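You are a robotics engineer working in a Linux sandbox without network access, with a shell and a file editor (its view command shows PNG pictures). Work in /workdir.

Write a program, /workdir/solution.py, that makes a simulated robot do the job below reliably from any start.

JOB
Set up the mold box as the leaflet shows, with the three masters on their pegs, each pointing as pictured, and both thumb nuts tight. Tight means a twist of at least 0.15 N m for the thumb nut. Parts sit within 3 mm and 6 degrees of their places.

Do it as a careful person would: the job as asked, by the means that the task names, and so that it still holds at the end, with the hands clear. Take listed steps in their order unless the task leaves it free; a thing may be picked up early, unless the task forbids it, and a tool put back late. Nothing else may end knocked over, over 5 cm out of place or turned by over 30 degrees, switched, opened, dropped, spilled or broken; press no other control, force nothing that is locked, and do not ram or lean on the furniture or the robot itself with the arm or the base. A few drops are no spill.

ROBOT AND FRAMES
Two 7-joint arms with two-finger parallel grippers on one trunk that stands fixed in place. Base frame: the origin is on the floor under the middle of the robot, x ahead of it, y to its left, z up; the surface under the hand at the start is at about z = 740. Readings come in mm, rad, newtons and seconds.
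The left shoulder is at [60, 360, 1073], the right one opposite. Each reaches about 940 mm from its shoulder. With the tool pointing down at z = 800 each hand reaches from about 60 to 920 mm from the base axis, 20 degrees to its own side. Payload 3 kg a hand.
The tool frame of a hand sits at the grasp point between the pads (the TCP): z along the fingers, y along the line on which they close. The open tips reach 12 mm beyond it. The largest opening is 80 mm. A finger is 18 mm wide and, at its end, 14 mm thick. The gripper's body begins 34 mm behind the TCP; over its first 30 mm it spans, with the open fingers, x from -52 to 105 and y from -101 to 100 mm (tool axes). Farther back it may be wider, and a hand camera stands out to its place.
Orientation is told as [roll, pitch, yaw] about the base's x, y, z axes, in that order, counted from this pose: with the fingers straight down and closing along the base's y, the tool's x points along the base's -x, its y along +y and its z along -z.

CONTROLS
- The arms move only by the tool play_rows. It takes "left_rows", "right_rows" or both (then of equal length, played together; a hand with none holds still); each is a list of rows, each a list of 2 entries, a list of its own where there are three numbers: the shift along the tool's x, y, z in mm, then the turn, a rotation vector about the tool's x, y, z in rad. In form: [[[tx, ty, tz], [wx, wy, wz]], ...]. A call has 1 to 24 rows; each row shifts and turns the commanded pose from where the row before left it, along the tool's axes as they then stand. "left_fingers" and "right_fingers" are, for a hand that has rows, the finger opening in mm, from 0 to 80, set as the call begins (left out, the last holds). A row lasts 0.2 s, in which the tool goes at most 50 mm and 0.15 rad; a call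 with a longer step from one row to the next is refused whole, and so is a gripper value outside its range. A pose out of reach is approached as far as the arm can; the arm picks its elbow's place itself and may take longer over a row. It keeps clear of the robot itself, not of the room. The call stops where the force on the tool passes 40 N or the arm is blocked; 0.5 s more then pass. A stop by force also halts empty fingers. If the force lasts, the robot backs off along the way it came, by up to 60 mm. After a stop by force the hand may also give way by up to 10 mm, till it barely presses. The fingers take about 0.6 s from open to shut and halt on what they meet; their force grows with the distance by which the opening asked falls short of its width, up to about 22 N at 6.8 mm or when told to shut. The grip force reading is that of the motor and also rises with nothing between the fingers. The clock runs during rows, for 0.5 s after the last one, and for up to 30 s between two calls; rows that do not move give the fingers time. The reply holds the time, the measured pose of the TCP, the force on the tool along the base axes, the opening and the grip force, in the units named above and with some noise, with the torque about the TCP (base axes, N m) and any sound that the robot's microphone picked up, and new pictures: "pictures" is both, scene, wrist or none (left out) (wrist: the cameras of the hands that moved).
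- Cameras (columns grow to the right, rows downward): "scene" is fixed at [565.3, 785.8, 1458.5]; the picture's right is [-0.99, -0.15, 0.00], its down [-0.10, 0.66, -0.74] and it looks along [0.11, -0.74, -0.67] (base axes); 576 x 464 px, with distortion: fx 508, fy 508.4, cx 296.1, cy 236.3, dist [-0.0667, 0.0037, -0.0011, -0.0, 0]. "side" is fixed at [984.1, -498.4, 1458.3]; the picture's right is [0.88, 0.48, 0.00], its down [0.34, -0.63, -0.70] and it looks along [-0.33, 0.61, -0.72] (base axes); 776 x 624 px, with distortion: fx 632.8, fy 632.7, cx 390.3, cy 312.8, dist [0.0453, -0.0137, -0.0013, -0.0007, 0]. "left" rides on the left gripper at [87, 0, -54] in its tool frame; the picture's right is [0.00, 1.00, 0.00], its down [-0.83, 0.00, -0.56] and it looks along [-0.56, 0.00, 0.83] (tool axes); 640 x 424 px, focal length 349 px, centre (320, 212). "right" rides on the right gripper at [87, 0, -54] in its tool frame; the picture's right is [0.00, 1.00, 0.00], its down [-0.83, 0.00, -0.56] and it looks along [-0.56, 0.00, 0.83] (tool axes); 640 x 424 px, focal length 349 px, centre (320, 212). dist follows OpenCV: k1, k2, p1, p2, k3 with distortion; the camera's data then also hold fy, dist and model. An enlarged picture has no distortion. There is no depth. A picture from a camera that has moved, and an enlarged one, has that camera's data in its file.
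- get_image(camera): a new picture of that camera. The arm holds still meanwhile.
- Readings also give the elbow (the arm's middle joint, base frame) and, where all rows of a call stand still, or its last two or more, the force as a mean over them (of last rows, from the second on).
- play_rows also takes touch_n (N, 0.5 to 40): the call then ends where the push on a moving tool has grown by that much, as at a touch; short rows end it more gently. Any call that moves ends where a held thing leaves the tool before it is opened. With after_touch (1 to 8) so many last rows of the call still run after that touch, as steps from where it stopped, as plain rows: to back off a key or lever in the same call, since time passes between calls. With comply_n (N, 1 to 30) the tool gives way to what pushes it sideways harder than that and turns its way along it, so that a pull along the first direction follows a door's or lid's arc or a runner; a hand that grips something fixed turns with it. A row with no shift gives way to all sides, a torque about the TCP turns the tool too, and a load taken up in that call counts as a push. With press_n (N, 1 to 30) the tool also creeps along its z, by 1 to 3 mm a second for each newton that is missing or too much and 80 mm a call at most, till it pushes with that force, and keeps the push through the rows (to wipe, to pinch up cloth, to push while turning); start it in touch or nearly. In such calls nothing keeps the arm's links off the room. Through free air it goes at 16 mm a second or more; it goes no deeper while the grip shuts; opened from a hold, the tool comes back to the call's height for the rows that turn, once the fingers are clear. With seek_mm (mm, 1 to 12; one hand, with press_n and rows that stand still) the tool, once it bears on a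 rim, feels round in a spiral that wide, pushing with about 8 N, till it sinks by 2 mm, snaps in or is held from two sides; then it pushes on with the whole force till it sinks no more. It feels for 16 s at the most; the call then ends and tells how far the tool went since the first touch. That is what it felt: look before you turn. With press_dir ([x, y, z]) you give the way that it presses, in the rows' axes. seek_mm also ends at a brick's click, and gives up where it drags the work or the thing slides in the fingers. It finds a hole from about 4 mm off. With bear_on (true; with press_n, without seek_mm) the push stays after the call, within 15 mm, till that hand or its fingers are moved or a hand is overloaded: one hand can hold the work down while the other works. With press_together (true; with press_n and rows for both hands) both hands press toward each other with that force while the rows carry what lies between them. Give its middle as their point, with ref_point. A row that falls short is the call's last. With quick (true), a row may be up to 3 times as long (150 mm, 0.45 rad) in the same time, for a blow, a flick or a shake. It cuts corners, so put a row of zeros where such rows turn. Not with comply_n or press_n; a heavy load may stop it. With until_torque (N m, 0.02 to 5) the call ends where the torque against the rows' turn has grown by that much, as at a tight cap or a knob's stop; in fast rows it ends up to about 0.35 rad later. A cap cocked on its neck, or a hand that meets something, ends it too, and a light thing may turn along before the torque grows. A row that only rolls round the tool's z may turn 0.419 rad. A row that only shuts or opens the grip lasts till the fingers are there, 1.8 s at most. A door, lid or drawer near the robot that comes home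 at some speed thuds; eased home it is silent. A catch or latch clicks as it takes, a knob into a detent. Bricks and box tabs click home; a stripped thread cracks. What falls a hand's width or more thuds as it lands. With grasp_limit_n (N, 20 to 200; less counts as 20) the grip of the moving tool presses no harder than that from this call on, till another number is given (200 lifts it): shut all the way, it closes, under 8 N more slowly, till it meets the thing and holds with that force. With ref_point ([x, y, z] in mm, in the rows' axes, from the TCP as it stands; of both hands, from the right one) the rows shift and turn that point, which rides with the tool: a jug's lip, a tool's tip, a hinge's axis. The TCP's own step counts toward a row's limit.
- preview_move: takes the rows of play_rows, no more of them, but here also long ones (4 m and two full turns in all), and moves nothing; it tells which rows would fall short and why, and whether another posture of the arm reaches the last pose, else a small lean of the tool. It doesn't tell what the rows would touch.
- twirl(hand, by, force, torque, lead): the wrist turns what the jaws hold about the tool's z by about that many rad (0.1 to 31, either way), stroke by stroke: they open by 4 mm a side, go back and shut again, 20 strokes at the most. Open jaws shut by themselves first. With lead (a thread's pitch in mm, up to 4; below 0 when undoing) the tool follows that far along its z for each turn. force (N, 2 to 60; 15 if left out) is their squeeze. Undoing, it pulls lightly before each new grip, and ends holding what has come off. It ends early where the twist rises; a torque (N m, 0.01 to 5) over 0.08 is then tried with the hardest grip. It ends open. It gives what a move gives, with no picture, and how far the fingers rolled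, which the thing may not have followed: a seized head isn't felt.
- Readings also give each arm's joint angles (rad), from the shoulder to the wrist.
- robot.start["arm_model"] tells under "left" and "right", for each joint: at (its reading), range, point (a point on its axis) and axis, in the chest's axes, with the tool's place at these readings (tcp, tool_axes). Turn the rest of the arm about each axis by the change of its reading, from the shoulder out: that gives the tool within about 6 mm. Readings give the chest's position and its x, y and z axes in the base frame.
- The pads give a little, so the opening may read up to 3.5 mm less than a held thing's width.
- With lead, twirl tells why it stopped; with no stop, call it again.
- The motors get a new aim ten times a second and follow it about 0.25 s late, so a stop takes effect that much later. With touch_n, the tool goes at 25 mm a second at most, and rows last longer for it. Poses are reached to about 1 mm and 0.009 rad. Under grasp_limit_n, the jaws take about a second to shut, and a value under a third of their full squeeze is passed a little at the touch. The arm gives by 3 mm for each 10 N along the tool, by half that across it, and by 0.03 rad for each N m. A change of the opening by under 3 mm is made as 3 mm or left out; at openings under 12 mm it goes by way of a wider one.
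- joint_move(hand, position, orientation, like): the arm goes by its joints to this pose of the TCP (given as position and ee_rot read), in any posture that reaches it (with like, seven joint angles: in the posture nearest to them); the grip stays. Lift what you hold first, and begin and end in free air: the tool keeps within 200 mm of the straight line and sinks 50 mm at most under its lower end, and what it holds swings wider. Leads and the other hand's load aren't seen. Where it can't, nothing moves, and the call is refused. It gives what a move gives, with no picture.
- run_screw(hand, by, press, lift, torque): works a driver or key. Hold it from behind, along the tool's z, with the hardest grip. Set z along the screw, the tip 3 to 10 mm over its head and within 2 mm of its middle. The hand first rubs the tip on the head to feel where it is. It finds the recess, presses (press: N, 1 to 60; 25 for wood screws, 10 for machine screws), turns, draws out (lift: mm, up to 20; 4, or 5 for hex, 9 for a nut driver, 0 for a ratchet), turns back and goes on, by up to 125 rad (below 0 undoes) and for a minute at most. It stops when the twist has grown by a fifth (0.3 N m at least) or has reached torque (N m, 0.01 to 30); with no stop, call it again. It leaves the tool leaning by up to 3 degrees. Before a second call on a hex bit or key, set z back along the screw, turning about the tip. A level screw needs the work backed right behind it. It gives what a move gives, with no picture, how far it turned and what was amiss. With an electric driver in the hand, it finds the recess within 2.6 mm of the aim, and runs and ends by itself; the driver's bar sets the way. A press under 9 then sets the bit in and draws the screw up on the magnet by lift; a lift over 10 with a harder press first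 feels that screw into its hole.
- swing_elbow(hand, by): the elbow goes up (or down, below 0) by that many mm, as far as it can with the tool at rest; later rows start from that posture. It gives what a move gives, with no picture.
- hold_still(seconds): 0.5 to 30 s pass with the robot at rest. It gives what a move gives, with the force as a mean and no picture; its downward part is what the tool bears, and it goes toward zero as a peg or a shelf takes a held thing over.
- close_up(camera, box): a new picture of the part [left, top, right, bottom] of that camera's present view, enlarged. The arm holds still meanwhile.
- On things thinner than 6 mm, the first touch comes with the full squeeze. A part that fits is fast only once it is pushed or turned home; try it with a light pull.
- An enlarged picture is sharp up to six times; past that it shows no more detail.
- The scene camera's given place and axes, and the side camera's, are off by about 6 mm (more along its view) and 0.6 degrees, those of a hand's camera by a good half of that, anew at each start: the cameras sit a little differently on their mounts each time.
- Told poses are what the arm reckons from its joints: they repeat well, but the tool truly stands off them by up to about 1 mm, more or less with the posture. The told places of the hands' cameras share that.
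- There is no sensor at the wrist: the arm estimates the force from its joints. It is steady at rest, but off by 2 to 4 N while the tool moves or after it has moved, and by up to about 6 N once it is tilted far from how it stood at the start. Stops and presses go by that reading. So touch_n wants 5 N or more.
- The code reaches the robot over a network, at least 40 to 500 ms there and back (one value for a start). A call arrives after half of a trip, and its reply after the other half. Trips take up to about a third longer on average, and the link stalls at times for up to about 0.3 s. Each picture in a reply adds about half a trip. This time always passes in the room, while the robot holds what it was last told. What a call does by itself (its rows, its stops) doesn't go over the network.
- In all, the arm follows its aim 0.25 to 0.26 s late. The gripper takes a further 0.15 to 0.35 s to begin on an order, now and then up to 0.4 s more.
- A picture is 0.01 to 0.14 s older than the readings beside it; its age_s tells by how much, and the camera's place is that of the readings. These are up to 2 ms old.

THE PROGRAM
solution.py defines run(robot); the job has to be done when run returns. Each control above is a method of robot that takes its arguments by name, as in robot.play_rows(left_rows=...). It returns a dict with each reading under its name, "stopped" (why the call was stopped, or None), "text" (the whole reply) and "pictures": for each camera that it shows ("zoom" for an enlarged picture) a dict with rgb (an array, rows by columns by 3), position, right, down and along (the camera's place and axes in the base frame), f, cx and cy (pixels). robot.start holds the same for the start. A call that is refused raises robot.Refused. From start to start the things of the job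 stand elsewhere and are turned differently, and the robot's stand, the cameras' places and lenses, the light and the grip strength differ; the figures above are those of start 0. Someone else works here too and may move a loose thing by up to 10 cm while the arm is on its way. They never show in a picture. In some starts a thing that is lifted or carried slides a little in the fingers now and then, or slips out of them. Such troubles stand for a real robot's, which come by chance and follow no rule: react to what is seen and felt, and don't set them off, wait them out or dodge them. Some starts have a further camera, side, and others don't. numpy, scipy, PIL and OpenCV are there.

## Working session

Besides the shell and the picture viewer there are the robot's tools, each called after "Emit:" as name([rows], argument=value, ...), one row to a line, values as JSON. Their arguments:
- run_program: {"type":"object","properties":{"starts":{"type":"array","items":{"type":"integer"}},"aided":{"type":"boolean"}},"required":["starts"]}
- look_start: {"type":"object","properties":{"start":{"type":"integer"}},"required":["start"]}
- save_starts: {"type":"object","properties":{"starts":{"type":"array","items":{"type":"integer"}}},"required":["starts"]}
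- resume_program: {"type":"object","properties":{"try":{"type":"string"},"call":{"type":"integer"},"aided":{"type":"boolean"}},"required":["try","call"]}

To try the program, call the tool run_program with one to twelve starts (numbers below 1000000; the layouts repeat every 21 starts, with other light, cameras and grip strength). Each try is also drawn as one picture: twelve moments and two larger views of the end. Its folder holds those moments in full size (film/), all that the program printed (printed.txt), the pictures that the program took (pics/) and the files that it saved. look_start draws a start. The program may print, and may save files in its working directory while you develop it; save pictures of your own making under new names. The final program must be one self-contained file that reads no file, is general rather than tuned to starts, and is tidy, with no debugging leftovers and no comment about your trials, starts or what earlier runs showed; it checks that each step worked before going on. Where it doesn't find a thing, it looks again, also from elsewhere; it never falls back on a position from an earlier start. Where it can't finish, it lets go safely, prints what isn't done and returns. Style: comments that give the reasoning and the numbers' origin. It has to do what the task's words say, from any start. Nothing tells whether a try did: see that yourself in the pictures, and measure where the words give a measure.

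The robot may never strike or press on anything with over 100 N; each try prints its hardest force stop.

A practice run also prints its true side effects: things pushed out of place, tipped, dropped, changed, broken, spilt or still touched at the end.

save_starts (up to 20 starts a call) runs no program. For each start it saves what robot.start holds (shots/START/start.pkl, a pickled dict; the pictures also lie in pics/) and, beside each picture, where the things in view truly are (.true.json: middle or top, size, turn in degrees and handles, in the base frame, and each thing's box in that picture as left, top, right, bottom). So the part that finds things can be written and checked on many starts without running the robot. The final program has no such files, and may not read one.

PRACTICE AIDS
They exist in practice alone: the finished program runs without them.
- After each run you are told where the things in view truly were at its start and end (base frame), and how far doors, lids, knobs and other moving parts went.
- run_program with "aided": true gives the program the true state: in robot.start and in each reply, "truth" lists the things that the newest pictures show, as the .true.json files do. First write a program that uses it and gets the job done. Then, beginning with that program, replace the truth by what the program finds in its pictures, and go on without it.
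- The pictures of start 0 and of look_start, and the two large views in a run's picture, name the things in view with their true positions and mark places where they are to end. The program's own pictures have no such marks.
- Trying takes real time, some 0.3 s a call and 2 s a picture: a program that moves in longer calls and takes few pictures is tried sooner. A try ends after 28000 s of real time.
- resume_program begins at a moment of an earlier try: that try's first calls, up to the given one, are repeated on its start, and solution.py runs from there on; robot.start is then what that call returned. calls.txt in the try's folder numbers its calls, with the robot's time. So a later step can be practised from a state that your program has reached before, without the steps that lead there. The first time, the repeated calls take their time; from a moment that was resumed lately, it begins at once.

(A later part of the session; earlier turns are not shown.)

```bash
cd /workdir && cat src/85_job.py
```

```text
# ---------------------------------------------------------------------------
# Taking, passing and setting down parts
# ---------------------------------------------------------------------------

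REGRIP = 8.0  # the cost of a grip that has to be changed before the part can be seated


class Handler(Looker):
    """Gets a part into a hand in a grip with which that hand can seat it."""

    socket_known = False

    def seat_costs(self, arm, relief, kind, seat):
        """What it costs this arm to seat the part from each of the kind's grips."""
        targets = [self.scene.base @ seat @ way for way in kind.alike]
        return seating_cost(arm, relief, kind, kind.grips, kind.widths, targets)[0]

    def options(self, parts, seat, to_come=(), to_go=()):
        """The grasps that these parts allow, with what it will cost to seat them from there; the best first."""
        kind, found = parts[0].kind, []
        reliefs = [self.relief(part, *to_go, to_come=to_come) for part in parts]
        # Of the grips that need changing, one from the part's top sets it down upright,
        # and one from its underside is the easiest to pass on.
        upward = kind.grips[:, 2, 2]
        changed = REGRIP + (kind not in WALLS) * (2 - 2 * np.abs(upward) + 1.5 * (upward > 0))
        later = [np.minimum(changed, self.seat_costs(arm, reliefs[0], kind, seat)) for arm in self.arms]
        for skews in (askew(kind)[:1], askew(kind)[1:]):
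            if min((grasp.cost for grasp in found), default=np.inf) > 4:
                found += [grasp for part, relief in zip(parts, reliefs) for arm, costs in zip(self.arms, later)
                          for grasp in grasps(arm, relief, part, kind.holds, skews, costs)]
        if not found:
            log(" rough")  #DBG
            found = [grasp for part, relief in zip(parts, reliefs) for arm in self.arms
                     for grasp in grasps(arm, relief, part, rough_holds(part))]
        return sorted(found, key=lambda grasp: grasp.cost)[:60]

    def choose(self, parts, seat, current=None):
        """The best grasp of one of the parts, or a good one that is near the current."""
        found = self.options(parts, seat)
        if not found:
            self.scene.forget(parts[0])
            raise Trouble(f"the {parts[0].kind.name} can't be gripped where it lies")
        if current is None:
            return found[0]
        return min(found, key=lambda g: g.cost + 2 * (g.arm is not current.arm) + apart(g.tool, current.tool)[1])

    def take(self, parts, seat):
        """Looks at one of the parts from two sides, grips and lifts it. Returns the arm."""
        grasp, views = self.choose(parts, seat), []
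        for _ in range(4):
            arm, part = grasp.arm, grasp.part
            log(" grasp", part.kind.name, arm.name, "cost %.1f" % grasp.cost, "grip", fmt(grasp.grip @ pose(axes=DOWN)), "open %.0f" % grasp.opening)  #DBG
            if not views or views[-1].hand != arm.name:
                aside = 0.9 if arm.posture(grasp.tool)[1] < np.mean(arm.twist_range) else -0.9
                views = [self.look_at(arm, part.middle, yaw_of(grasp.tool) + aside, 200, 80)]
            self.travel(arm, raised(grasp.tool, 65))
            views.append(arm.picture())
            self.locate(part, views[-3:])
            planned, grasp = grasp, self.choose([part], seat, grasp)
            if grasp.arm is arm and np.all(np.less(apart(grasp.tool, planned.tool), (20, 0.4))):
                self.grip(grasp)
                return arm
        raise Trouble(f"no steady plan to grip the {parts[0].kind.name}")

    def grip(self, grasp):
        arm, part, kind = grasp.arm, grasp.part, grasp.part.kind
        # The fingers come in along their own plane, as nearly from above as that is.
        closing = grasp.tool[:3, 1]
        near = shifted(grasp.tool, 18 * unit((0, 0, 1) - closing[2] * closing))
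        self.check(arm, arm.move(raised(near, 45), fingers=grasp.opening) or arm.move(near, step=15))
        arm.creep(grasp.tool, touch_n=9)
        log("  at grasp", fmt(arm.at, grasp.tool))  #DBG
        self.scene.forget(part)
        try:
            if apart(arm.at, grasp.tool)[0] > 3.5:
                arm.shunned.append(grasp.tool)
                raise Trouble(f"the fingers met something on their way to the {kind.name}")
            self.shut(arm, kind, grasp.tool @ inverse(grasp.grip), grasp.width)
            # Gently, till the part is free: a wall stands 9 mm deep in its slot.
            self.check(arm, arm.move(raised(arm.aim, 16 if upright_wall(part) else 8), step=4, touch_n=20))
            log("  lifted", arm.force, arm.torque)  #DBG
        except Trouble:
            self.let_go(arm, grasp.opening)
            raise
        self.check(arm, arm.move(raised(arm.aim, 46 if upright_wall(part) else 17), step=12))

    def shut(self, arm, kind, place, width):
        """Closes the fingers on the part at this pose, and checks its width and its look."""
        arm.set_fingers(0)
        # The pads give: the opening reads up to 3.5 mm less than the width.
        if arm.opening < 2 or not -5 < arm.opening - width < 4:
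            raise Trouble(f"the fingers missed the {kind.name}")
        # They draw the part to the middle, but leave it where it is along them.
        place = inverse(arm.at) @ place
        x, y, z = apply(place, kind.points).T
        y = y[(np.abs(x) < 10) & (z > -7) & (z < 14)]
        place[1, 3] -= (y.min() + y.max()) / 2 if len(y) else 0
        arm.load = Part(kind, place)
        self.track_load(arm, arm.picture(), fresh=True)

    def let_go(self, arm, opening):
        """Opens the fingers and draws the hand up out of the way."""
        arm.load = None
        arm.set_fingers(opening)
        self.check(arm, arm.move(raised(arm.aim, 15), step=5) or arm.move(raised(arm.aim, 45), step=20))

    def find_socket(self, arm):
        """Shows the star's underside to the other hand's camera: only one of its five
        points lies square to the socket."""
        other, load = self.other(arm), arm.load
        point = np.array([560, 30 * arm.side, 940])
        camera = pose(axes=tool_axes(arm.side * math.pi / 2, -60 * DEG)) @ CAMERA_NOMINAL
        looker = shifted(camera, point - 260 * camera[:3, 2] - camera[:3, 3]) @ inverse(CAMERA_NOMINAL)
        for slope in (25, 10):
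            facing = np.array([0, -arm.side * math.cos(slope * DEG), -math.sin(slope * DEG)])
            tools = np.array([pose(point, swing((0, 0, -1), facing) @ about_z(spin)) @ inverse(load.place)
                              for spin in np.arange(0, 360, 15) * DEG])
            self.travel(arm, tools[np.argmin(reach_cost(arm, tools) + 5 * tools[:, 2, 2])])
            self.travel(other, looker)
            view, fingers = other.close_up(point, 35), fingers_of(arm)
            result = fit(STAR, arm.at @ load.place, [view], stiffness(3, 3), (5, 2.5, 1.2, 0.7), fingers)
            scores = [marking_strength(STAR, result.place @ t, [view], fingers) or 0 for t in STAR.looks[:5]]
            log("  socket", view.number, "%.2f" % result.support, fmt(result.place, arm.at @ load.place), np.round(scores, 2))  #DBG
            note("socket", view, kind="star", place=result.place @ STAR.looks[np.argmax(scores)])  #DBG
            self.park(other)
            if result.support > 0.5 and sorted(scores)[-2] < 0.85 * max(scores) - 0.02:
                load.place, self.socket_known = load.place @ STAR.looks[np.argmax(scores)], True
                return
        raise Trouble("the star's socket can't be made out")

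    def free_spots(self, relief, radius):
        """Bare places on the table, well back from its edge; those handy for both arms come first."""
        spots = at_height(np.mgrid[self.scene.table_edge + 70:800:20, -450:500:20].reshape(2, -1).T, TABLE_Z)
        spots = spots[relief.under(spots, round(radius) + 28) == TABLE_Z]
        distances = np.linalg.norm(spots - (self.scene.base[:3, 3] + (620, -50, TABLE_Z)) / 2, axis=1)
        order = np.argsort(distances)[:60]
        return spots[order], distances[order] / 100

    def put_aside(self, arm, seat, to_come=()):
        """Sets the part down on a free spot, turned so that it can be gripped for its seat.
        Returns whether this grip allows that."""
        kind, grip, relief = arm.load.kind, inverse(arm.load.place), self.relief(to_come=to_come)
        spots, costs = self.free_spots(relief, kind.radius)
        if not len(spots):
            return False
        yaws, foot = np.arange(0, 360, 20) * DEG, kind.corners[:, 2].min()
        places = np.array([pose(spot - (0, 0, foot), about_z(yaw)) for spot in spots for yaw in yaws])
        again = np.full(len(places), 2 * REGRIP)
        for second in self.arms:
            later = kind.costs + self.seat_costs(second, relief, kind, seat)
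            for k in np.argsort(later)[:12]:
                again = np.minimum(again, later[k] + reach_cost(second, places @ kind.grips[k]))
        costs, options = np.repeat(costs, len(yaws)) + again, []
        # A part tipped by up to 30 degrees falls flat when it is let go; a wall stands if it is upright.
        for tip in (0,) if kind in WALLS else (0, -15, 15, -30, 30):
            tipped = pose(axes=turn(tip * DEG * grip[:3, 1]))
            tipped[2, 3] = foot - apply(tipped, kind.corners)[:, 2].min()
            tools = places @ tipped @ grip
            now, openings = pose_cost(arm, relief, raised(tools, 1.5), np.full(len(tools), arm.opening), (14,))
            k = np.argmin(costs + now)
            options.append((costs[k] + now[k] + abs(tip) / 8, tools[k], openings[k], places[k]))
        cost, tool, opening, place = min(options, key=lambda option: option[0])
        log(" aside", kind.name, "cost %.1f" % cost, fmt(place))  #DBG
        if np.isfinite(cost):
            self.set_down(arm, tool, opening, 15)
            self.scene.loose.append(Part(kind, place))
        return np.isfinite(cost)

    def set_down(self, arm, tool, opening, doubt):
        """Lowers the hand by touch from `doubt` mm over this pose, and lets go."""
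        self.travel(arm, raised(tool, doubt))
        stop = arm.creep(raised(tool, -3), touch_n=6)
        self.check(arm, stop if apart(arm.at, tool)[0] > doubt + 3 else None)
        self.let_go(arm, opening)

    def put_back(self, arm):
        """Lays down a part however it is held, to be looked for afresh."""
        kind = arm.load.kind
        log(" put back", kind.name)  #DBG
        spots = self.free_spots(self.relief(), kind.radius)[0]
        tools = np.array([pose(spot + (0, 0, 15), tool_axes(bearing(arm, spot))) for spot in spots])
        costs = pose_cost(arm, self.relief(), tools, np.full(len(tools), arm.opening), (20,))[0]
        if not np.isfinite(costs).any():
            raise Trouble(f"there is no room to lay the {kind.name} down")
        tool = tools[np.argmax(np.isfinite(costs))]
        self.set_down(arm, tool, arm.opening + 20, 20 + 2 * kind.radius)
        self.scene.last_seen[kind] = tool[:3, 3]

    def hand_over(self, giver, seat):
        """Passes the part to the other hand, which turns it over or stands it up.
        Returns that arm, or None if this grip leaves it no room."""
        taker, kind, relief = self.other(giver), giver.load.kind, self.relief()
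        grip = inverse(giver.load.place)
        # The taker seats it, or else holds it from its top so that it can be set down.
        costs = np.minimum(self.seat_costs(taker, relief, kind, seat),
                           np.where(kind.grips[:, 2, 2] < -0.7, REGRIP, np.inf)) + kind.costs
        options = []
        for cost, k in shared_grips(kind, grip, giver.opening + 1, costs, 12):
            extra, place = meeting(giver, taker, relief, kind, (grip, kind.grips[k]))
            options.append((cost + extra, k, place))
        cost, k, place = min(options, key=lambda option: option[0], default=(np.inf, None, None))
        if not np.isfinite(cost):
            return None
        log(" hand over", kind.name, "cost %.1f" % cost, fmt(kind.grips[k] @ pose(axes=DOWN)), (place @ grip)[:3, 2].round(2), (place @ kind.grips[k])[:3, 2].round(2))  #DBG
        self.travel(giver, place @ grip)
        self.track_load(giver, giver.picture())
        place = giver.at @ giver.load.place
        try:
            self.travel(taker, place @ kind.grips[k] @ pose((0, 0, -130)), kind.widths[k] + 14)
            self.check(taker, taker.move(place @ kind.grips[k] @ pose((0, 0, -40)), step=15))
            # The two arms' reckonings differ by a millimetre or two.
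            view = taker.picture()
            result = fit(kind, place, [view], stiffness(1.5, 1), (3, 1.5, 0.8), fingers_of(giver))
            log("  offered", view.number, "%.2f" % result.support, fmt(result.place, place))  #DBG
            note("offer", view, kind=kind.name, place=result.place)  #DBG
            place = result.place if result.support > 0.6 else place
            self.check(taker, taker.creep(place @ kind.grips[k], touch_n=10))
            taker.set_fingers(0)
            log("  taken", taker.opening, kind.widths[k], fmt(taker.at, place @ kind.grips[k]), taker.force)  #DBG
            if taker.opening < 2 or not -5 < taker.opening - kind.widths[k] < 4:
                raise Trouble(f"the {taker.name} hand missed the {kind.name}")
        except Trouble:
            self.withdraw(taker, kind.widths[k] + 14)
            raise
        self.withdraw(giver, giver.opening + 13)
        self.shut(taker, kind, place, kind.widths[k])
        return taker

    def withdraw(self, arm, opening):
        """Opens the fingers, backs straight out and leaves the middle to the other hand."""
        arm.load = None
        arm.set_fingers(opening)
        arm.move(arm.aim @ pose((0, 0, -30)), step=6)
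        arm.move(arm.aim @ pose((0, 0, -100)), step=20)
        self.park(arm)
```

```bash
cd /workdir && cat src/88_job.py
```

```text
# ---------------------------------------------------------------------------
# The job
# ---------------------------------------------------------------------------

# How far above its seat a part first meets what guides it.
ENTRY = {SHORT_WALL: GROOVE_DEPTH, LONG_WALL: WALL_HEIGHT, BAR: STUD_HEIGHT - WALL_TOP,
         NUT: STUD_HEIGHT - BAR_TOP, **{kind: PEG_HEIGHT for kind in MASTERS}}
QUARTER_TURN = pose(axes=about_z(math.pi / 2))
# After the masters, the leaflet has these in pairs: each seat and its opposite.
PAIRS = ((SHORT_WALL, pose((SHORT_WALL_X, 0, -GROOVE_DEPTH)) @ QUARTER_TURN),
         (LONG_WALL, pose((0, LONG_WALL_Y, -GROOVE_DEPTH))),
         (BAR, pose((STUD_X, 0, WALL_TOP)) @ QUARTER_TURN),
         (NUT, pose((STUD_X, 0, BAR_TOP))))
THREAD_LENGTH = 6.7  # a nut stands this far above its seat when its thread first takes
NUT_GRIP = 18.0  # the TCP over the bar while it turns a nut; the fingertips then clear the bar by 6 mm


class Job(Handler):
    def __init__(self, robot):
        super().__init__(robot)
        self.to_do = [kind.name for kind in MASTERS] + [kind.name for kind, _ in PAIRS for _ in range(2)]

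    def reach_to_spare(self, bases):
        """For poses of the base, the least stretch (mm) left over at any seat, for an upright
        hand. Walls come from the rack, which the left arm serves; either arm does the rest."""
        spare = []
        for kind, seat in PAIRS:
            for target in (seat, HALF_TURN @ seat):
                offsets, height = ((-20, 20), 46) if kind in WALLS else ((0,), 14)
                tools = [bases @ target @ pose((x, 0, height), DOWN) for x in offsets]
                spare.append(np.max([arm.posture(tool)[0] for tool in tools
                                     for arm in self.arms[:1 if kind in WALLS else 2]], 0))
        return np.min(spare, 0)

    def plan_drag(self):
        """The shortest pull on a stud that brings all seats within reach, or that comes nearest to it."""
        scene, options = self.scene, []
        fixed = Relief(scene.things()[1:4])
        rim = at_height(along_outline(BASE.prisms[0].outline, 8)[0], 0)
        for stud in (-STUD_X, STUD_X):
            # The stud's top has to stay clear of the palm, 33 mm behind the TCP.
            point = apply(scene.base, (stud, 0, STUD_HEIGHT - 24))
            for arm in self.arms:
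                tools = np.array([pose(point, tool_axes(bearing(arm, point) + yaw * DEG, lean * DEG))
                                  for yaw in (0, -20, 20) for lean in range(0, -37, -6)])
                costs = reach_cost(arm, tools) + 10 * (1 + tools[:, 2, 2]) + np.repeat([0, 0.3, 0.3], 7)
                costs[Relief(scene.things()[1:]).headroom(tools, 30, 6) < 8] = np.inf
                for angle in np.arange(90, 271, 10) * DEG if np.isfinite(costs.min()) else ():
                    way = about_z(angle)[:, 0]
                    bases = dragged(scene.base, stud, way, 160)
                    rims = rim @ bases[:, :3, :3].transpose(0, 2, 1) + bases[:, None, :3, 3]
                    free = np.cumprod((fixed.under(rims, 3).max(1) == TABLE_Z)
                                      & (rims[..., 0].min(1) > scene.table_edge + 30))
                    moved, turned = np.transpose([apart(base, scene.base) for base in bases])
                    score = (5 * np.maximum(0, 26 - self.reach_to_spare(bases)) + moved + 80 * turned
                             + 3 * costs.min() + np.where(free, 0, np.inf))
                    k = np.argmin(score)
                    options.append((score[k], arm, tools[np.argmin(costs)], 4 * (k + 1) * way, bases[:k + 1]))
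        best = min(options, key=lambda option: option[0], default=[np.inf])
        if not np.isfinite(best[0]):
            raise Trouble("the base can't be drawn within reach")
        return best[1:]

    def draw_base_near(self):
        """A nut can only be turned by an upright hand, so a base that stands too far off is
        pulled closer by a stud, once the parts in its way have been moved."""
        scene = self.scene
        arm, tool, pull, bases = self.plan_drag()
        swept = [(BASE, base) for base in bases[::-4]]
        log(" drag", arm.name, fmt(tool @ pose(axes=DOWN)), pull.round(), fmt(bases[-1], scene.base), self.reach_to_spare(np.array([scene.base, bases[-1]])))  #DBG
        for part in list(scene.loose):
            if Relief(swept).under(apply(part.place, part.kind.points), 10).max() > TABLE_Z and not upright_wall(part):
                holder = self.take([part], np.eye(4))
                if not self.put_aside(holder, np.eye(4), swept):
                    raise Trouble(f"the {part.kind.name} can't be put out of the base's way")
        self.use(arm)
        self.travel(arm, raised(tool, 55), 30)
        before = scene.base
        self.track_base(arm, arm.picture())
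        self.check(arm, arm.move(scene.base @ inverse(before) @ tool, touch_n=10))
        arm.set_fingers(0)
        log("  stud", arm.opening)  #DBG
        start = arm.at
        if 2 < arm.opening < 8:
            # It slides at about 5 N; 20 N would mean that it has met something.
            arm.move(shifted(arm.aim, pull), touch_n=20)
        self.let_go(arm, 30)
        scene.base = bases[min(len(bases) - 1, int(np.linalg.norm((arm.at - start)[:2, 3]) / 4))]
        self.find_base_again(arm)

    def fetch_early(self, number):
        """Moves to a handy spot each part of this pair that would be much harder to
        grip, or couldn't be gripped at all, behind the box as it will stand by then."""
        scene, (kind, seat), ways = self.scene, PAIRS[number], (np.eye(4), HALF_TURN)
        box = [(other, scene.base @ way @ place) for other, place in PAIRS[:number] for way in ways]
        if scene.missing(kind):
            self.search(kind)
        for part in [part for part in scene.loose if part.kind is kind]:
            now, later = (min((grasp.cost for way in ways for grasp in self.options([part], way @ seat, to_come)),
                              default=np.inf) for to_come in ((), box))
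            log(" later", kind.name, part.middle.round(), "%.1f > %.1f" % (now, later))  #DBG
            if later > max(now + 2, REGRIP):
                holder = self.take([part], seat)
                if not self.put_aside(holder, seat, box):
                    self.put_back(holder)

    def steps(self, drawn):
        """The leaflet's order. The star comes first of the masters, as its grip may need the
        most room; of a pair, the farther comes first."""
        steps = [(kind, drawn[kind]) for kind in (STAR, HEART, DROP)]
        for kind, seat in PAIRS:
            steps += sorted([(kind, seat), (kind, HALF_TURN @ seat)],
                            key=lambda step: -(self.scene.base @ step[1])[0, 3])
        return steps

    def plan_seating(self, arm, seat, turns=None):
        """The seat, turned in one of the ways that leave the part alike, in which this grip can
        set it down, and the opening to let go; or None."""
        kind = arm.load.kind
        seats = [seat @ way for way in turns or kind.alike]
        costs, which, openings = seating_cost(arm, self.relief(), kind, inverse(arm.load.place)[None],
                                              np.array([arm.opening + 0.7]), [self.scene.base @ s for s in seats])
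        return (seats[which[0]], openings[0]) if np.isfinite(costs[0]) else None

    def line_up(self, arm, seat):
        """Brings the held part over its seat by sight. Returns the plan for seating it, or None."""
        load, entry = arm.load, ENTRY[arm.load.kind]

        def tool(height):
            return raised(self.scene.base @ plan[0] @ inverse(load.place), entry + height)

        plan = self.plan_seating(arm, seat)
        if not plan:
            return None
        self.travel(arm, tool(22))
        for height in (10, 3):
            view = arm.picture()
            self.track_load(arm, view)
            self.track_base(arm, view)
            plan = self.plan_seating(arm, plan[0], [np.eye(4)])
            if not plan:
                return None
            self.check(arm, arm.creep(tool(height)))
        if apart(arm.at, tool(3))[0] > 0.6:
            self.check(arm, arm.creep(tool(3)))
        log("  hover", fmt(arm.at, tool(3)))  #DBG
        return plan

    def insert(self, arm, seat):
        """Puts the held part in its seat. Returns False, with the part still held, if this grip doesn't serve."""
        load, kind, scene = arm.load, arm.load.kind, self.scene
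        for _ in range(3):
            plan = self.line_up(arm, seat)
            if not plan:
                return False
            seat, opening = plan
            tool = scene.base @ seat @ inverse(load.place)
            if kind in WALLS:
                self.lead_in(arm, scene.base @ seat)
            if self.lower(arm, tool[2, 3] + THREAD_LENGTH * (kind is NUT)):
                break
            log("  it doesn't go in")  #DBG
            self.check(arm, arm.move(raised(arm.aim, tool[2, 3] + ENTRY[kind] + 22 - arm.aim[2, 3]), step=6))
        else:
            raise Trouble(f"the {kind.name} doesn't go in")
        log("  in", fmt(arm.at @ load.place, scene.base @ seat), arm.force)  #DBG
        if kind is NUT:
            # Half a turn starts the thread, so that the nut stays on when it is let go.
            arm.roll(min(math.pi, arm.twist - arm.twist_range[0] - 0.3), 0.2, until_torque=0.3)
        scene.seated.append((kind, seat))
        self.let_go(arm, opening)
        if kind is not NUT:
            self.confirm(arm)
        return True

    def lead_in(self, arm, target):
        """Starts a wall in its groove, where it has only 0.35 mm of play each way.

        An end that meets the rim makes the wall swing in the fingers, and jam. So the corner that
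        the camera sees goes in first and slides to the groove's end; the rest follows like a scissor blade.
        """
        load, lag = arm.load, inverse(arm.at) @ arm.aim
        way = math.copysign(1, load.place[0, 0])
        end = way * load.kind.corners[:, 0].max()
        # The corner's shift along the groove, its depth, and how much higher the far corner is.
        tools = [target @ pose((end + way * shift, 0, GROOVE_DEPTH - depth), turn((0, rise / end / 2, 0)))
                 @ pose((-end, 0, 0)) @ inverse(load.place) @ lag
                 for shift, depth, rise in ((0, -5, 0), (-1.5, -2, 5), (-1.5, 3.5, 5), (1, 3.5, 5), (0.3, 4.5, 0))]
        if load.kind is SHORT_WALL or self.lower(arm, tools[0][2, 3] + 3):
            arm.move(*tools[1:], step=1, touch_n=14)  # a touch here is sorted out as it is lowered further
            log("  led", arm.reply["stopped"], fmt(arm.at, tools[-1]), arm.force)  #DBG
            self.check(arm, None)

    def lower(self, arm, level):
        """Lowers the held part by touch till the TCP is at this height; returns whether it got there.

        Friction or a chamfer may end a light push, so firmer ones follow. If the part
        then still bears on a rim, the hand feels round for the hole.
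        """
        sought = False
        for force in (8, 14, 14, 14, 14):
            before = arm.at[2, 3]
            # At 10 mm/s, the stop's delay of 0.25 s adds some 8 N.
            arm.move(raised(arm.aim, level - 3 - arm.aim[2, 3]), step=2, touch_n=force)
            log("  down", force, "%.1f" % (arm.at[2, 3] - level), arm.force)  #DBG
            if force > 8 and arm.at[2, 3] > max(before - 1, level + 1.5):
                if sought:
                    break
                arm.press(12, seek_mm=3)
                log("  sought %.1f" % (arm.at[2, 3] - level), arm.force)  #DBG
                sought = True
            self.check(arm, None)
            if arm.at[2, 3] < level + 1.5:
                break
        reached = arm.at[2, 3]
        # The arm gives 3 mm to 10 N, and would sink by that when it lets go.
        arm.move(raised(arm.aim, max(0, reached - arm.aim[2, 3])))
        return reached < level + 2.4

    def confirm(self, arm):
        """Checks from two sides that the last part put on sits in its seat. If it doesn't, it counts
        as loose again, but for a nut, which may be on its thread."""
        scene, first = self.scene, arm.picture()
        kind, seat = scene.seated[-1]
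        self.track_base(arm, first)
        before, aside = scene.base, math.copysign(1.3, np.mean(arm.twist_range) - arm.twist)
        second = self.look_at(arm, apply(before @ seat, kind.middle), yaw_of(arm.at) + aside, 200)
        self.track_base(arm, second)
        first.camera = scene.base @ inverse(before) @ first.camera  # the base ties the two views together
        target = scene.base @ seat
        others = [thing for thing in scene.things() if thing[0] is not kind or apart(thing[1], target)[0] > 1]
        result = max((fit(kind, raised(target, height), [first, second], stiffness(1.5, 3), (4, 2, 1, 0.7), others)
                      for height in (0, 4, 8)), key=lambda result: result.score - 0.01 * apart(result.place, target)[0])
        log("  confirm", kind.name, first.number, "%.2f %.2f/%d" % (result.support, result.detail, result.count), fmt(result.place, target), versus(kind, target, second))  #DBG
        for v in (first, second): note("confirm", v, kind=kind.name, place=result.place)  #DBG
        distance, angle = apart(result.place, target)
        # A wall with one end on the rim stands 4 mm proud; one that is in may still lean by 5 degrees.
        if result.support < 0.55 or distance > 2.3 or angle > (8 if kind in WALLS else 5) * DEG:
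            if kind is not NUT:
                scene.seated.pop()
                scene.loose.append(Part(kind, result.place))
            raise Trouble(f"the {kind.name} is not in its seat")

    def tighten(self, seat):
        """Runs the nut down its thread, stroke by stroke, till the hand can turn it no further."""
        scene = self.scene
        tools = [pose(apply(scene.base @ seat, (0, 0, NUT_GRIP)), tool_axes(yaw * DEG)) for yaw in range(0, 360, 20)]
        arm, tool = min(((arm, tool) for arm in self.arms for tool in tools),
                        key=lambda way: reach_cost(*way) + np.dot(apart(way[0].at, way[1]), (1 / 300, 1 / 3)))
        self.use(arm)
        self.travel(arm, raised(tool, 55), 38)
        self.track_base(arm, arm.picture())
        point = apply(scene.base @ seat, (0, 0, NUT_GRIP))
        self.check(arm, arm.move(pose(point, tool[:3, :3]), step=5, touch_n=12))
        run, (low, high) = 0.0, arm.twist_range
        for _ in range(14):
            self.check(arm, arm.roll(arm.twist - high + 0.45, 0.4)
                       or arm.creep(pose(point, tool_axes(yaw_of(arm.aim)))))
            arm.set_fingers(0)
            if not 20 < arm.opening < 27:
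                scene.seated.pop()
                scene.last_seen[NUT] = point
                self.let_go(arm, 38)
                raise Trouble("the thumb nut has come off its stud")
            # The thread is about five turns long from here; the last of them are made slowly.
            before, near = arm.twist, run > 24
            stop = arm.roll(arm.twist - low - (2.1 if near else 0.45), 0.16 if near else 0.4, until_torque=0.22)
            run += before - arm.twist
            log("  stroke %.1f" % run, fmt(arm.at)[:19], arm.opening, arm.force, arm.torque[2])  #DBG
            if (near or stop) and arm.twist > low + 1.8 and self.resists(arm):
                self.let_go(arm, 38)
                return self.confirm(arm)
            arm.set_fingers(38)
        self.let_go(arm, 38)
        raise Trouble("the thumb nut doesn't come tight")

    def resists(self, arm):
        """Turns on in small steps, and returns whether the nut takes more than the 0.15 N m asked.

        On a tight nut the pads slip, and its corners, 45 degrees apart, force them a millimetre
        open: against their squeeze of about 20 N that takes over 0.2 N m. The twist's reading
        errs by as much as that, so it only counts from 0.6 N m.
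        """
        openings, twists = [arm.opening], [0.0]
        for _ in range(12):
            arm.roll(0.13, 0.065)
            openings.append(arm.opening)
            twists.append(arm.torque[2])
            if openings[-1] > min(openings) + 0.9 or min(twists[-2:]) > 0.6:
                log("  TIGHT", openings, np.round(twists[1:], 2).tolist())  #DBG
                return True
        log("  free", openings, np.round(twists[1:], 2).tolist())  #DBG
        return False

    def fit_part(self, kind, seat):
        """Fetches a part of this kind and changes the grip on it till it can be seated."""
        arm = next((arm for arm in self.arms if arm.load), None)
        for _ in range(8):
            if arm is None:
                if self.scene.missing(kind):
                    self.search(kind)
                if not self.scene.lying(kind):
                    raise Trouble(f"no {kind.name} can be found")
                arm = self.take(self.scene.lying(kind), seat)
            if kind is STAR and not self.socket_known and arm.load.place[2, 2] < -0.5:
                self.find_socket(arm)
            if (kind is not STAR or self.socket_known) and self.insert(arm, seat):
                return
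            if self.put_aside(arm, seat):
                arm = None
            else:
                taker = self.hand_over(arm, seat)
                if taker is None:
                    self.put_back(arm)
                arm = taker
        raise Trouble(f"no grip was found that seats the {kind.name}")

    def do_step(self, number, kind, seat):
        """One step of the leaflet, taken up from wherever an earlier attempt left it."""
        if len(self.scene.seated) <= number:
            self.fit_part(kind, seat)
        elif kind is not NUT:
            arm = self.nearest_arm(self.scene.base[:3, 3])
            point = apply(self.scene.base @ seat, kind.middle)
            self.look_at(arm, point, bearing(arm, point), 200)
            self.confirm(arm)
        if kind is NUT:
            self.tighten(seat)

    def take_stock(self, keep_hold):
        """Finds again what has been lost from sight, so that the hands can keep clear of it."""
        scene, holder = self.scene, next((arm for arm in self.arms if arm.load), None)
        if scene.base_lost:
            self.find_base_again(holder or self.nearest_arm(scene.base[:3, 3]))
        if holder and keep_hold:
            return
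        if holder:
            self.put_back(holder)
        for kind in list(scene.last_seen):
            if scene.missing(kind):
                self.search(kind)

    def persist(self, action, *arguments):
        """Tries again after trouble. A part still held is first laid down, but a step of
        the leaflet goes on with it every other time."""
        for attempt in range(12):
            try:
                if self.scene:
                    if attempt % 4 == 3:  # what was found there may not have been the part
                        self.scene.last_seen.clear()
                    self.take_stock(attempt % 2 and action == self.do_step)
                return action(*arguments)
            # The errors beside Trouble come of a picture in which a fit has nothing to go on.
            except (Trouble, ValueError, IndexError, cv2.error) as trouble:
                log("TROUBLE", trouble, "" if isinstance(trouble, Trouble) else "CRASH " + traceback.format_exc())  #DBG
                print(f"Trying again: {trouble}")
                self.socket_known, last = False, trouble
        raise Trouble(last)

    def work(self):
        self.persist(self.survey)
        drawn = self.persist(self.read_leaflet)
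        log("drawn", {k.name: fmt(s) for k, s in drawn.items()})  #DBG
        for _ in range(3):
            if self.reach_to_spare(self.scene.base) < 14:
                self.persist(self.draw_base_near)
        for number in (2, 3):
            self.persist(self.fetch_early, number)
        if ONLY: self.steps = lambda drawn, steps=self.steps: [s for s in steps(drawn) if s[0].name in ONLY]  #DBG
        for number, (kind, seat) in enumerate(self.steps(drawn)):
            log("STEP", kind.name, fmt(seat))  #DBG
            self.persist(self.do_step, number, kind, seat)
            self.to_do.remove(kind.name)

    def finish(self):
        """Lays down what is still held and takes the hands clear."""
        for arm in self.arms:
            for action in [self.put_back] * bool(arm.load) + [self.park]:
                try:
                    action(arm)
                except Trouble as trouble:
                    print(trouble)


def run(robot):
    job = Job(robot)
    try:
        job.work()
        print("The mold box is set up and both thumb nuts are tight.")
        log("DONE")  #DBG
    except Trouble as trouble:
        log("GAVE UP", trouble)  #DBG
        print(f"Not done, as {trouble}. Still to fit: {', '.join(job.to_do)}.")
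    except Exception: log("CRASH", traceback.format_exc())  #DBG
    finally:
        job.finish()
    score(robot)  #DBG
```

```bash
cd /workdir && cat src/01_head.py src/05_dbg.py src/10_geom.py src/20_arm.py
```

```text
"""Sets up the mold box: three masters on their pegs, four walls, two clamp bars, two thumb nuts.

All seeing is done with the hand cameras, which are first calibrated on the base and on their own
fingers. Each thing is found by its colour and then placed by fitting its edges in several views.
The masters' pegs and directions are read from the leaflet's drawing. For each part a grip is
chosen that the arm can reach both where the part lies and at its seat; failing that, the part is
set aside or passed to the other hand. It is lined up by sight, lowered by touch and checked from
two sides. After a slip, or when a thing has been moved, the step begins again with a fresh look.
"""

import pickle, time, traceback  #DBG
def log(*a):  #DBG
    with open('log.txt', 'a') as fh: print(f'[{CLOCK[0]:.0f}]', *a, file=fh)  #DBG
CLOCK = [0]; SEEN = []; ONLY = ()  #DBG
def said(reply):  #DBG
    keys = ('clock', 'left_', 'right_', 'chest', 'left joints allow', 'right joints allow')  #DBG
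    return ' | '.join(l for l in reply['text'].splitlines() if l.strip() and not l.startswith(keys))[:330]  #DBG
def keep(view, reply):  #DBG
    view.truth = reply.get('truth'); view.number = len(SEEN); SEEN.append(1)  #DBG
    d = {k: v for k, v in view.__dict__.items() if k not in ('rgb', 'cache')}  #DBG
    d['png'] = cv2.imencode('.jpg', view.rgb.astype(np.uint8), [1, 97, cv2.IMWRITE_JPEG_SAMPLING_FACTOR, cv2.IMWRITE_JPEG_SAMPLING_FACTOR_444])[1]  #DBG
    with open('views.pkl', 'ab') as fh: pickle.dump(d, fh)  #DBG
    return view  #DBG
def note(tag, view, **kw):  #DBG
    with open('notes.pkl', 'ab') as fh: pickle.dump(dict(tag=tag, number=view.number, **kw), fh)  #DBG
def fmt(p, ref=None):  #DBG
    d = difference(p, np.eye(4) if ref is None else ref)  #DBG
    return '(%.1f %.1f %.1f | %.1f %.1f %.1f)' % (*d[:3], *(d[3:] / DEG))  #DBG
def versus(kind, place, view):  #DBG
    c = apply(place, kind.middle if kind is not BASE else (0, 0, 23.5))  #DBG
    T = [t for t in view.truth or [] if getattr(kind, 'name', 'base') in t['name']]  #DBG
    if not T: return ''  #DBG
    t = min(T, key=lambda t: np.linalg.norm(c - t['centre']))  #DBG
    return 'true-est %s dyaw %.0f tilt %s' % ((t['centre'] - c).round(1).tolist(), wrap(t['yaw'] * DEG - heading(place)) / DEG, t['tilt'])  #DBG
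def score(robot):  #DBG
    T = robot.get_image(camera='scene').get('truth')  #DBG
    if not T: return  #DBG
    B = [t for t in T if 'base' in t['name']]  #DBG
    if not B: return log('SCORE no base')  #DBG
    back = inverse(pose((*B[0]['centre'][:2], BASE_TOP), about_z(B[0]['yaw'] * DEG))); bad = []; n = 0  #DBG
    want = {'heart': (34, 0, 8, 0, 360), 'star': (0, 0, 8, 0, 72), 'drop': (34, 2.2, 8, 0, 360), 'short': (56, 0, 16, 90, 180), 'long': (0, 36, 16, 0, 180), 'clamp': (75, 0, 42.5, 90, 180), 'thumb': (75, 0, 56.5, 0, 1)}  #DBG
    for t in T:  #DBG
        w = want.get(t['name'].split()[0])  #DBG
        if w:  #DBG
            n += 1; c = np.abs(apply(back, t['centre'])); a = wrap(t['yaw'] - B[0]['yaw'] - w[3], w[4])  #DBG
            if np.abs(c[:2] - w[:2]).max() > 2.6 or abs(c[2] - w[2]) > 1.1 or abs(a) > 5 or t['tilt'] > 3: bad.append((t['name'], (c - w[:3]).round(1).tolist(), a, t['tilt']))  #DBG
    log('SCORE', 'BAD' if bad else 'ok', n, bad)  #DBG
import collections
import copy
import math

import cv2
import numpy as np
from scipy.linalg import block_diag
from scipy.optimize import least_squares
from scipy.spatial.transform import Rotation

# ---------------------------------------------------------------------------
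# Rigid motions. Poses are 4x4 matrices; lengths are mm, angles rad.
# ---------------------------------------------------------------------------

DEG = math.pi / 180
TABLE_Z = 740.0
DOWN = np.diag([-1.0, 1.0, -1.0])  # the tool's axes at roll = pitch = yaw = 0


def turn(vector):
    return cv2.Rodrigues(np.asarray(vector, float))[0]


def turn_of(matrix):
    return Rotation.from_matrix(matrix).as_rotvec()


def about_z(angle):
    c, s = math.cos(angle), math.sin(angle)
    return np.array([[c, -s, 0], [s, c, 0], [0, 0, 1.0]])


def pose(position=(0, 0, 0), axes=None):
    out = np.eye(4)
    out[:3, 3] = position
    if axes is not None:
        out[:3, :3] = axes
    return out


def inverse(p):
    return pose(-p[:3, :3].T @ p[:3, 3], p[:3, :3].T)


def apply(p, points):
    return np.asarray(points, float) @ p[:3, :3].T + p[:3, 3]


def shifted(p, by):
    """The pose, or each of an array of them, moved along the base's axes."""
    return pose(by) @ p


def raised(p, by):
    return shifted(p, (0, 0, by))


def unit(v):
    v = np.asarray(v, float)
    return v / np.maximum(np.linalg.norm(v, axis=-1, keepdims=True), 1e-12)


def wrap(angle, period=2 * math.pi):
    return (angle + period / 2) % period - period / 2


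def heading(p):
    return math.atan2(p[1, 0], p[0, 0])


def tilt(p):
    """Angle between the pose's z and straight up."""
    return math.acos(np.clip(p[2, 2], -1, 1))


def swing(a, b):
    """The smallest rotation that takes the direction a to b."""
    axis = np.cross(a, b)
    if np.linalg.norm(axis) < 1e-9 and np.dot(a, b) < 0:
        return turn(math.pi * unit(np.cross(a, (0.6, 0.8, 0.01))))
    return turn(unit(axis) * math.atan2(np.linalg.norm(axis), np.dot(a, b)))


def apart(a, b):
    """Distance and angle between two poses."""
    return (np.linalg.norm(a[:3, 3] - b[:3, 3]),
            np.linalg.norm(turn_of(a[:3, :3].T @ b[:3, :3])))


def tool_axes(yaw, lean=0.0):
    """Fingers down; a positive lean about the closing line lifts the camera."""
    return about_z(yaw) @ DOWN @ turn((0, lean, 0))


# ---------------------------------------------------------------------------
# The arms
# ---------------------------------------------------------------------------

# Link lengths, from the joint points in robot.start["arm_model"].
UPPER_ARM, FOREARM, WRIST_OFFSET, WRIST_TO_TCP = 326.6, 392.8, 88.0, 207.0
FOREARM_KINK = math.atan2(82.5, 384.0)  # joint 5's axis against the elbow-wrist line
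FULL_STRETCH = UPPER_ARM + FOREARM
# Where a hand camera is meant to sit on its tool (the brief's figures).
CAMERA_NOMINAL = pose((87, 0, -54), np.array(
    [[0, 1, 0], [-0.8269, 0, -0.5623], [-0.5623, 0, 0.8269]]).T)


class Trouble(Exception):
    """A step didn't work; the caller looks again and retries, or gives up."""


class View:
    """A picture with its pinhole camera, and the hand's state if it rides on one."""

    def __init__(self, picture, arm):
        self.rgb = np.asarray(picture["rgb"], np.float32)
        self.f, self.centre = picture["f"], np.array([picture["cx"], picture["cy"]])
        self.tool = told_camera(picture) @ inverse(arm.told_mount)
        self.camera = self.tool @ arm.mount
        self.opening, self.hand, self.table = arm.opening, arm.name, arm.table
        self.size = np.array(self.rgb.shape[1::-1])
        self.cache = {}

    def project(self, points):
        """Pixels (whole numbers are pixel centres) and depths of base-frame points."""
        local = apply(inverse(self.camera), points)
        depth = local[..., 2]
        pixels = self.f * local[..., :2] / np.maximum(depth, 1.0)[..., None]
        return pixels + self.centre - 0.5, depth

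    def rays(self, pixels):
        xy = (np.asarray(pixels, float) + 0.5 - self.centre) / self.f
        return unit(np.concatenate([xy, np.ones_like(xy[..., :1])], -1) @ self.camera[:3, :3].T)

    def shows(self, pixels, margin=0):
        return np.all((pixels >= margin) & (pixels <= self.size - 1 - margin), -1)


def told_camera(picture):
    axes = np.array([picture["right"], picture["down"], picture["along"]], float).T
    u, _, vt = np.linalg.svd(axes)
    return pose(picture["position"], u @ vt)


class Arm:
    """Moves one hand to absolute poses and takes its camera's pictures."""

    def __init__(self, robot, name):
        self.robot, self.name = robot, name
        start = robot.start
        model = start["arm_model"][name]
        self.shoulder = np.array(start["chest position"]) + model["point"][0]
        # The left arm counts its last joint with the tool's yaw, the right against it.
        self.twist_sign = math.copysign(1, model["axis"][6][2])
        self.twist_range = sorted(self.twist_sign * q for q in model["range"][6])
        self.side = 1 if name == "left" else -1
        self.read(start)
        self.aim = self.at.copy()
        # The start's posture, with the elbow and the wrist's bend brought into one upright plane.
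        self.rest = (self.joints * (0, 1, 0, 1, 0, 1, 0)).tolist()
        self.shunned = []  # poses that it has failed to get to
        picture = start["pictures"][name]
        self.lens = picture["f"], np.array(np.shape(picture["rgb"])[1::-1])
        self.told_mount = inverse(self.at) @ told_camera(picture)
        self.mount = self.told_mount.copy()
        self.table = None  # the table's colour as this hand's camera has it
        self.load = None  # the part in the fingers, its pose in the tool's frame

    def read(self, reply):
        axes = Rotation.from_euler("xyz", reply[self.name + "_ee_rot"]).as_matrix() @ DOWN
        self.at = pose(reply[self.name + "_position"], axes)
        self.opening = reply[self.name + "_gripper_width"]
        self.force = np.array(reply[self.name + "_force"], float)  #DBG
        self.torque = np.array(reply[self.name + "_wrist_torque"], float)
        self.joints = np.array(reply[self.name + "_joint angles"], float)
        self.twist = self.twist_sign * self.joints[6]
        self.reply = reply
        CLOCK[0] = reply["clock"]  #DBG

    def posture(self, tools):
        """For tool poses: mm of stretch to spare, the last joint's twist, the wrist's bend and its place.

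        The elbow is taken to stand in the upright plane through shoulder and wrist, which
        is how the arm carries it over this table. The bend is below 0 where the hand points
        above the forearm's line: joint 6 allows only 0.58 rad of that before the wrist turns over.
        """
        tools = np.asarray(tools)
        x, z = tools[..., :3, 0], tools[..., :3, 2]
        behind = tools[..., :3, 3] - WRIST_TO_TCP * z - self.shoulder
        fore = unit(behind * (1, 1, 0))
        for _ in range(6):
            across = unit(np.cross((0, 0, 1), fore))
            below = np.cross(across, fore)
            down, aside = np.sum(z * below, -1), np.abs(np.sum(z * across, -1))
            # With hand and forearm nearly in line, the wrist's offset keeps to the upper side.
            out = fore - np.maximum(0, 0.35 - down - aside)[..., None] * below
            out = unit(out - z * np.sum(out * z, -1, keepdims=True))
            wrist = behind - WRIST_OFFSET * out
            span = np.linalg.norm(wrist, axis=-1)
            elbow = np.arccos(np.clip((span ** 2 + FOREARM ** 2 - UPPER_ARM ** 2)
                                      / (2 * span * FOREARM), -1, 1))
            slope = (np.arcsin(wrist[..., 2] / span) - elbow - FOREARM_KINK)[..., None]
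            fore = unit(wrist * (1, 1, 0)) * np.cos(slope) + np.sin(slope) * (0, 0, 1)
        twist = np.arctan2(np.sum(np.cross(out, x) * z, -1), -np.sum(out * x, -1))
        middle = np.mean(self.twist_range)
        return FULL_STRETCH - span, middle + wrap(twist - middle), down + 0.4 * aside, self.shoulder + wrist

    @property
    def drift(self):
        """How far (rad) the elbow has swung out of that plane, or the wrist beyond a quarter turn.

        The arm has a joint to spare, which wanders with every straight move."""
        return max(abs(self.joints[2]), abs(self.joints[4]) - 1.1)

    def path(self, start, goal, step):
        """Poses on the straight way, turning the way round that the last joint allows."""
        leans = [turn_of(swing((0, 0, -1), p[:3, 2])) for p in (start, goal)]
        yaws = [heading(turn(-lean) @ p[:3, :3] @ DOWN) for lean, p in zip(leans, (start, goal))]
        bearings = [math.atan2(*(p[:2, 3] - self.shoulder[:2])[::-1]) for p in (start, goal)]
        twists = self.posture([start, goal])[1]
        rough = twists[1] - twists[0] + bearings[1] - bearings[0]
        spin = rough + wrap(yaws[1] - yaws[0] - rough)
        shift = goal[:3, 3] - start[:3, 3]
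        # A row may turn 0.15 rad at most.
        count = max(1, math.ceil(np.linalg.norm(shift) / step),
                    math.ceil(math.hypot(spin, np.linalg.norm(leans[1] - leans[0])) / 0.125))
        return [pose(start[:3, 3] + k * shift,
                     turn(leans[0] + k * (leans[1] - leans[0])) @ tool_axes(yaws[0] + k * spin))
                for k in np.arange(1, count + 1) / count]

    def play(self, poses, fingers=None, **options):
        """Runs through the poses; returns why the arm stopped early, or None."""
        if fingers is not None:
            options[self.name + "_fingers"] = float(np.clip(fingers, 0, 80))
        for first in range(0, len(poses), 24):
            rows, last = [], self.aim
            for p in poses[first:first + 24]:
                change = inverse(last) @ p
                rows.append(np.round([change[:3, 3], turn_of(change[:3, :3])], 6).tolist())
                last = p
            self.command(self.robot.play_rows, **{self.name + "_rows": rows}, **options)
            self.aim = last
            if self.reply["stopped"] or options.keys() & {"press_n"}: log("   <", self.name, said(self.reply))  #DBG
            distance, angle = apart(self.at, self.aim)
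            # Rows count from the commanded pose. It is kept while the arm follows it within its
            # 1 mm and 0.009 rad, or gives way to a push; else the robot has put it where the tool is.
            distance -= options.get("touch_n", 0) / 2
            if self.reply["stopped"] or distance > 3.5 or angle > 0.035 or "press_n" in options:
                self.aim = self.at.copy()
            if self.reply["stopped"]:
                return self.reply["stopped"]
            if (distance > 8 or angle > 0.07) and "press_n" not in options:
                log("   SHORT", self.name, fmt(self.at, last), self.joints, said(self.reply))  #DBG
                self.shunned.append(poses[-1])
                return "it fell short"
        return None

    def command(self, control, **arguments):
        try:
            self.read(control(**arguments))
        except self.robot.Refused as refusal:
            raise Trouble(f"a move was refused: {refusal}") from refusal

    def raise_elbow(self):
        """Swings an elbow that has drifted back up; the hand stays where it is."""
        if abs(self.joints[2]) > 0.6:
            self.command(self.robot.swing_elbow, hand=self.name, by=300)
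            self.aim = self.at.copy()
            log("   elbow", self.name, self.joints)  #DBG

    def unwind(self, position):
        """Goes by the joints to hang upright at this position, in the posture of rest, and returns
        whether it got there. A shoulder that has turned over needs a way by a place farther out."""
        log("   unwind", self.name, self.joints)  #DBG
        for stops in ([0], [140, 0], [240, 0]):
            try:
                for ahead in stops:
                    self.command(self.robot.joint_move, hand=self.name, orientation=[0, 0, 0], like=self.rest,
                                 position=[position[0] + ahead, *position[1:]])
                    self.aim = self.at.copy()
                return True
            except Trouble:
                log("   unwind refused", stops)  #DBG
                continue
        return False

    def move(self, *goals, step=45.0, fingers=None, **options):
        poses, last = [], self.aim
        for goal in goals:
            poses += self.path(last, goal, step)
            last = goal
        return self.play(poses, fingers, **options)

    def creep(self, goal, step=10.0, **options):
        """A short move that allows for the lag of half a millimetre that friction leaves."""
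        return self.move(goal @ inverse(self.at) @ self.aim, step=step, **options)

    def roll(self, angle, step, **options):
        """Turns the tool about its own z; pointing down, a positive angle is clockwise."""
        count = max(1, math.ceil(abs(angle) / step))
        return self.play([self.aim @ pose(axes=about_z(angle * (k + 1) / count)) for k in range(count)], **options)

    def press(self, force, rows=3, **options):
        """Pushes straight down with this force, however the tool leans."""
        return self.play([self.aim] * rows, press_n=force, press_dir=(-self.aim[2, :3]).tolist(), **options)

    def set_fingers(self, opening):
        # The gripper may take 0.75 s to begin and 0.6 s to travel; the call adds 0.5 s.
        self.play([self.aim] * 4, opening)

    def picture(self):
        reply = self.robot.get_image(camera=self.name)
        return keep(View(reply["pictures"][self.name], self), reply)  #DBG
        return View(reply["pictures"][self.name], self)

    def close_up(self, point, radius):
        """An enlarged picture of what lies within the radius of the point."""
        x, y, depth = apply(inverse(self.at @ self.mount), point)
        f, size = self.lens
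        # It gains detail up to six times.
        half = size * np.clip(f * radius / depth / size[1], 1 / 12, 1 / 2)
        middle = np.clip(f * np.array([x, y]) / depth + size / 2, half, size - half)
        reply = self.robot.close_up(camera=self.name, box=[int(v) for v in (*(middle - half), *(middle + half))])
        return keep(View(reply["pictures"]["zoom"], self), reply)  #DBG
        return View(reply["pictures"]["zoom"], self)
```

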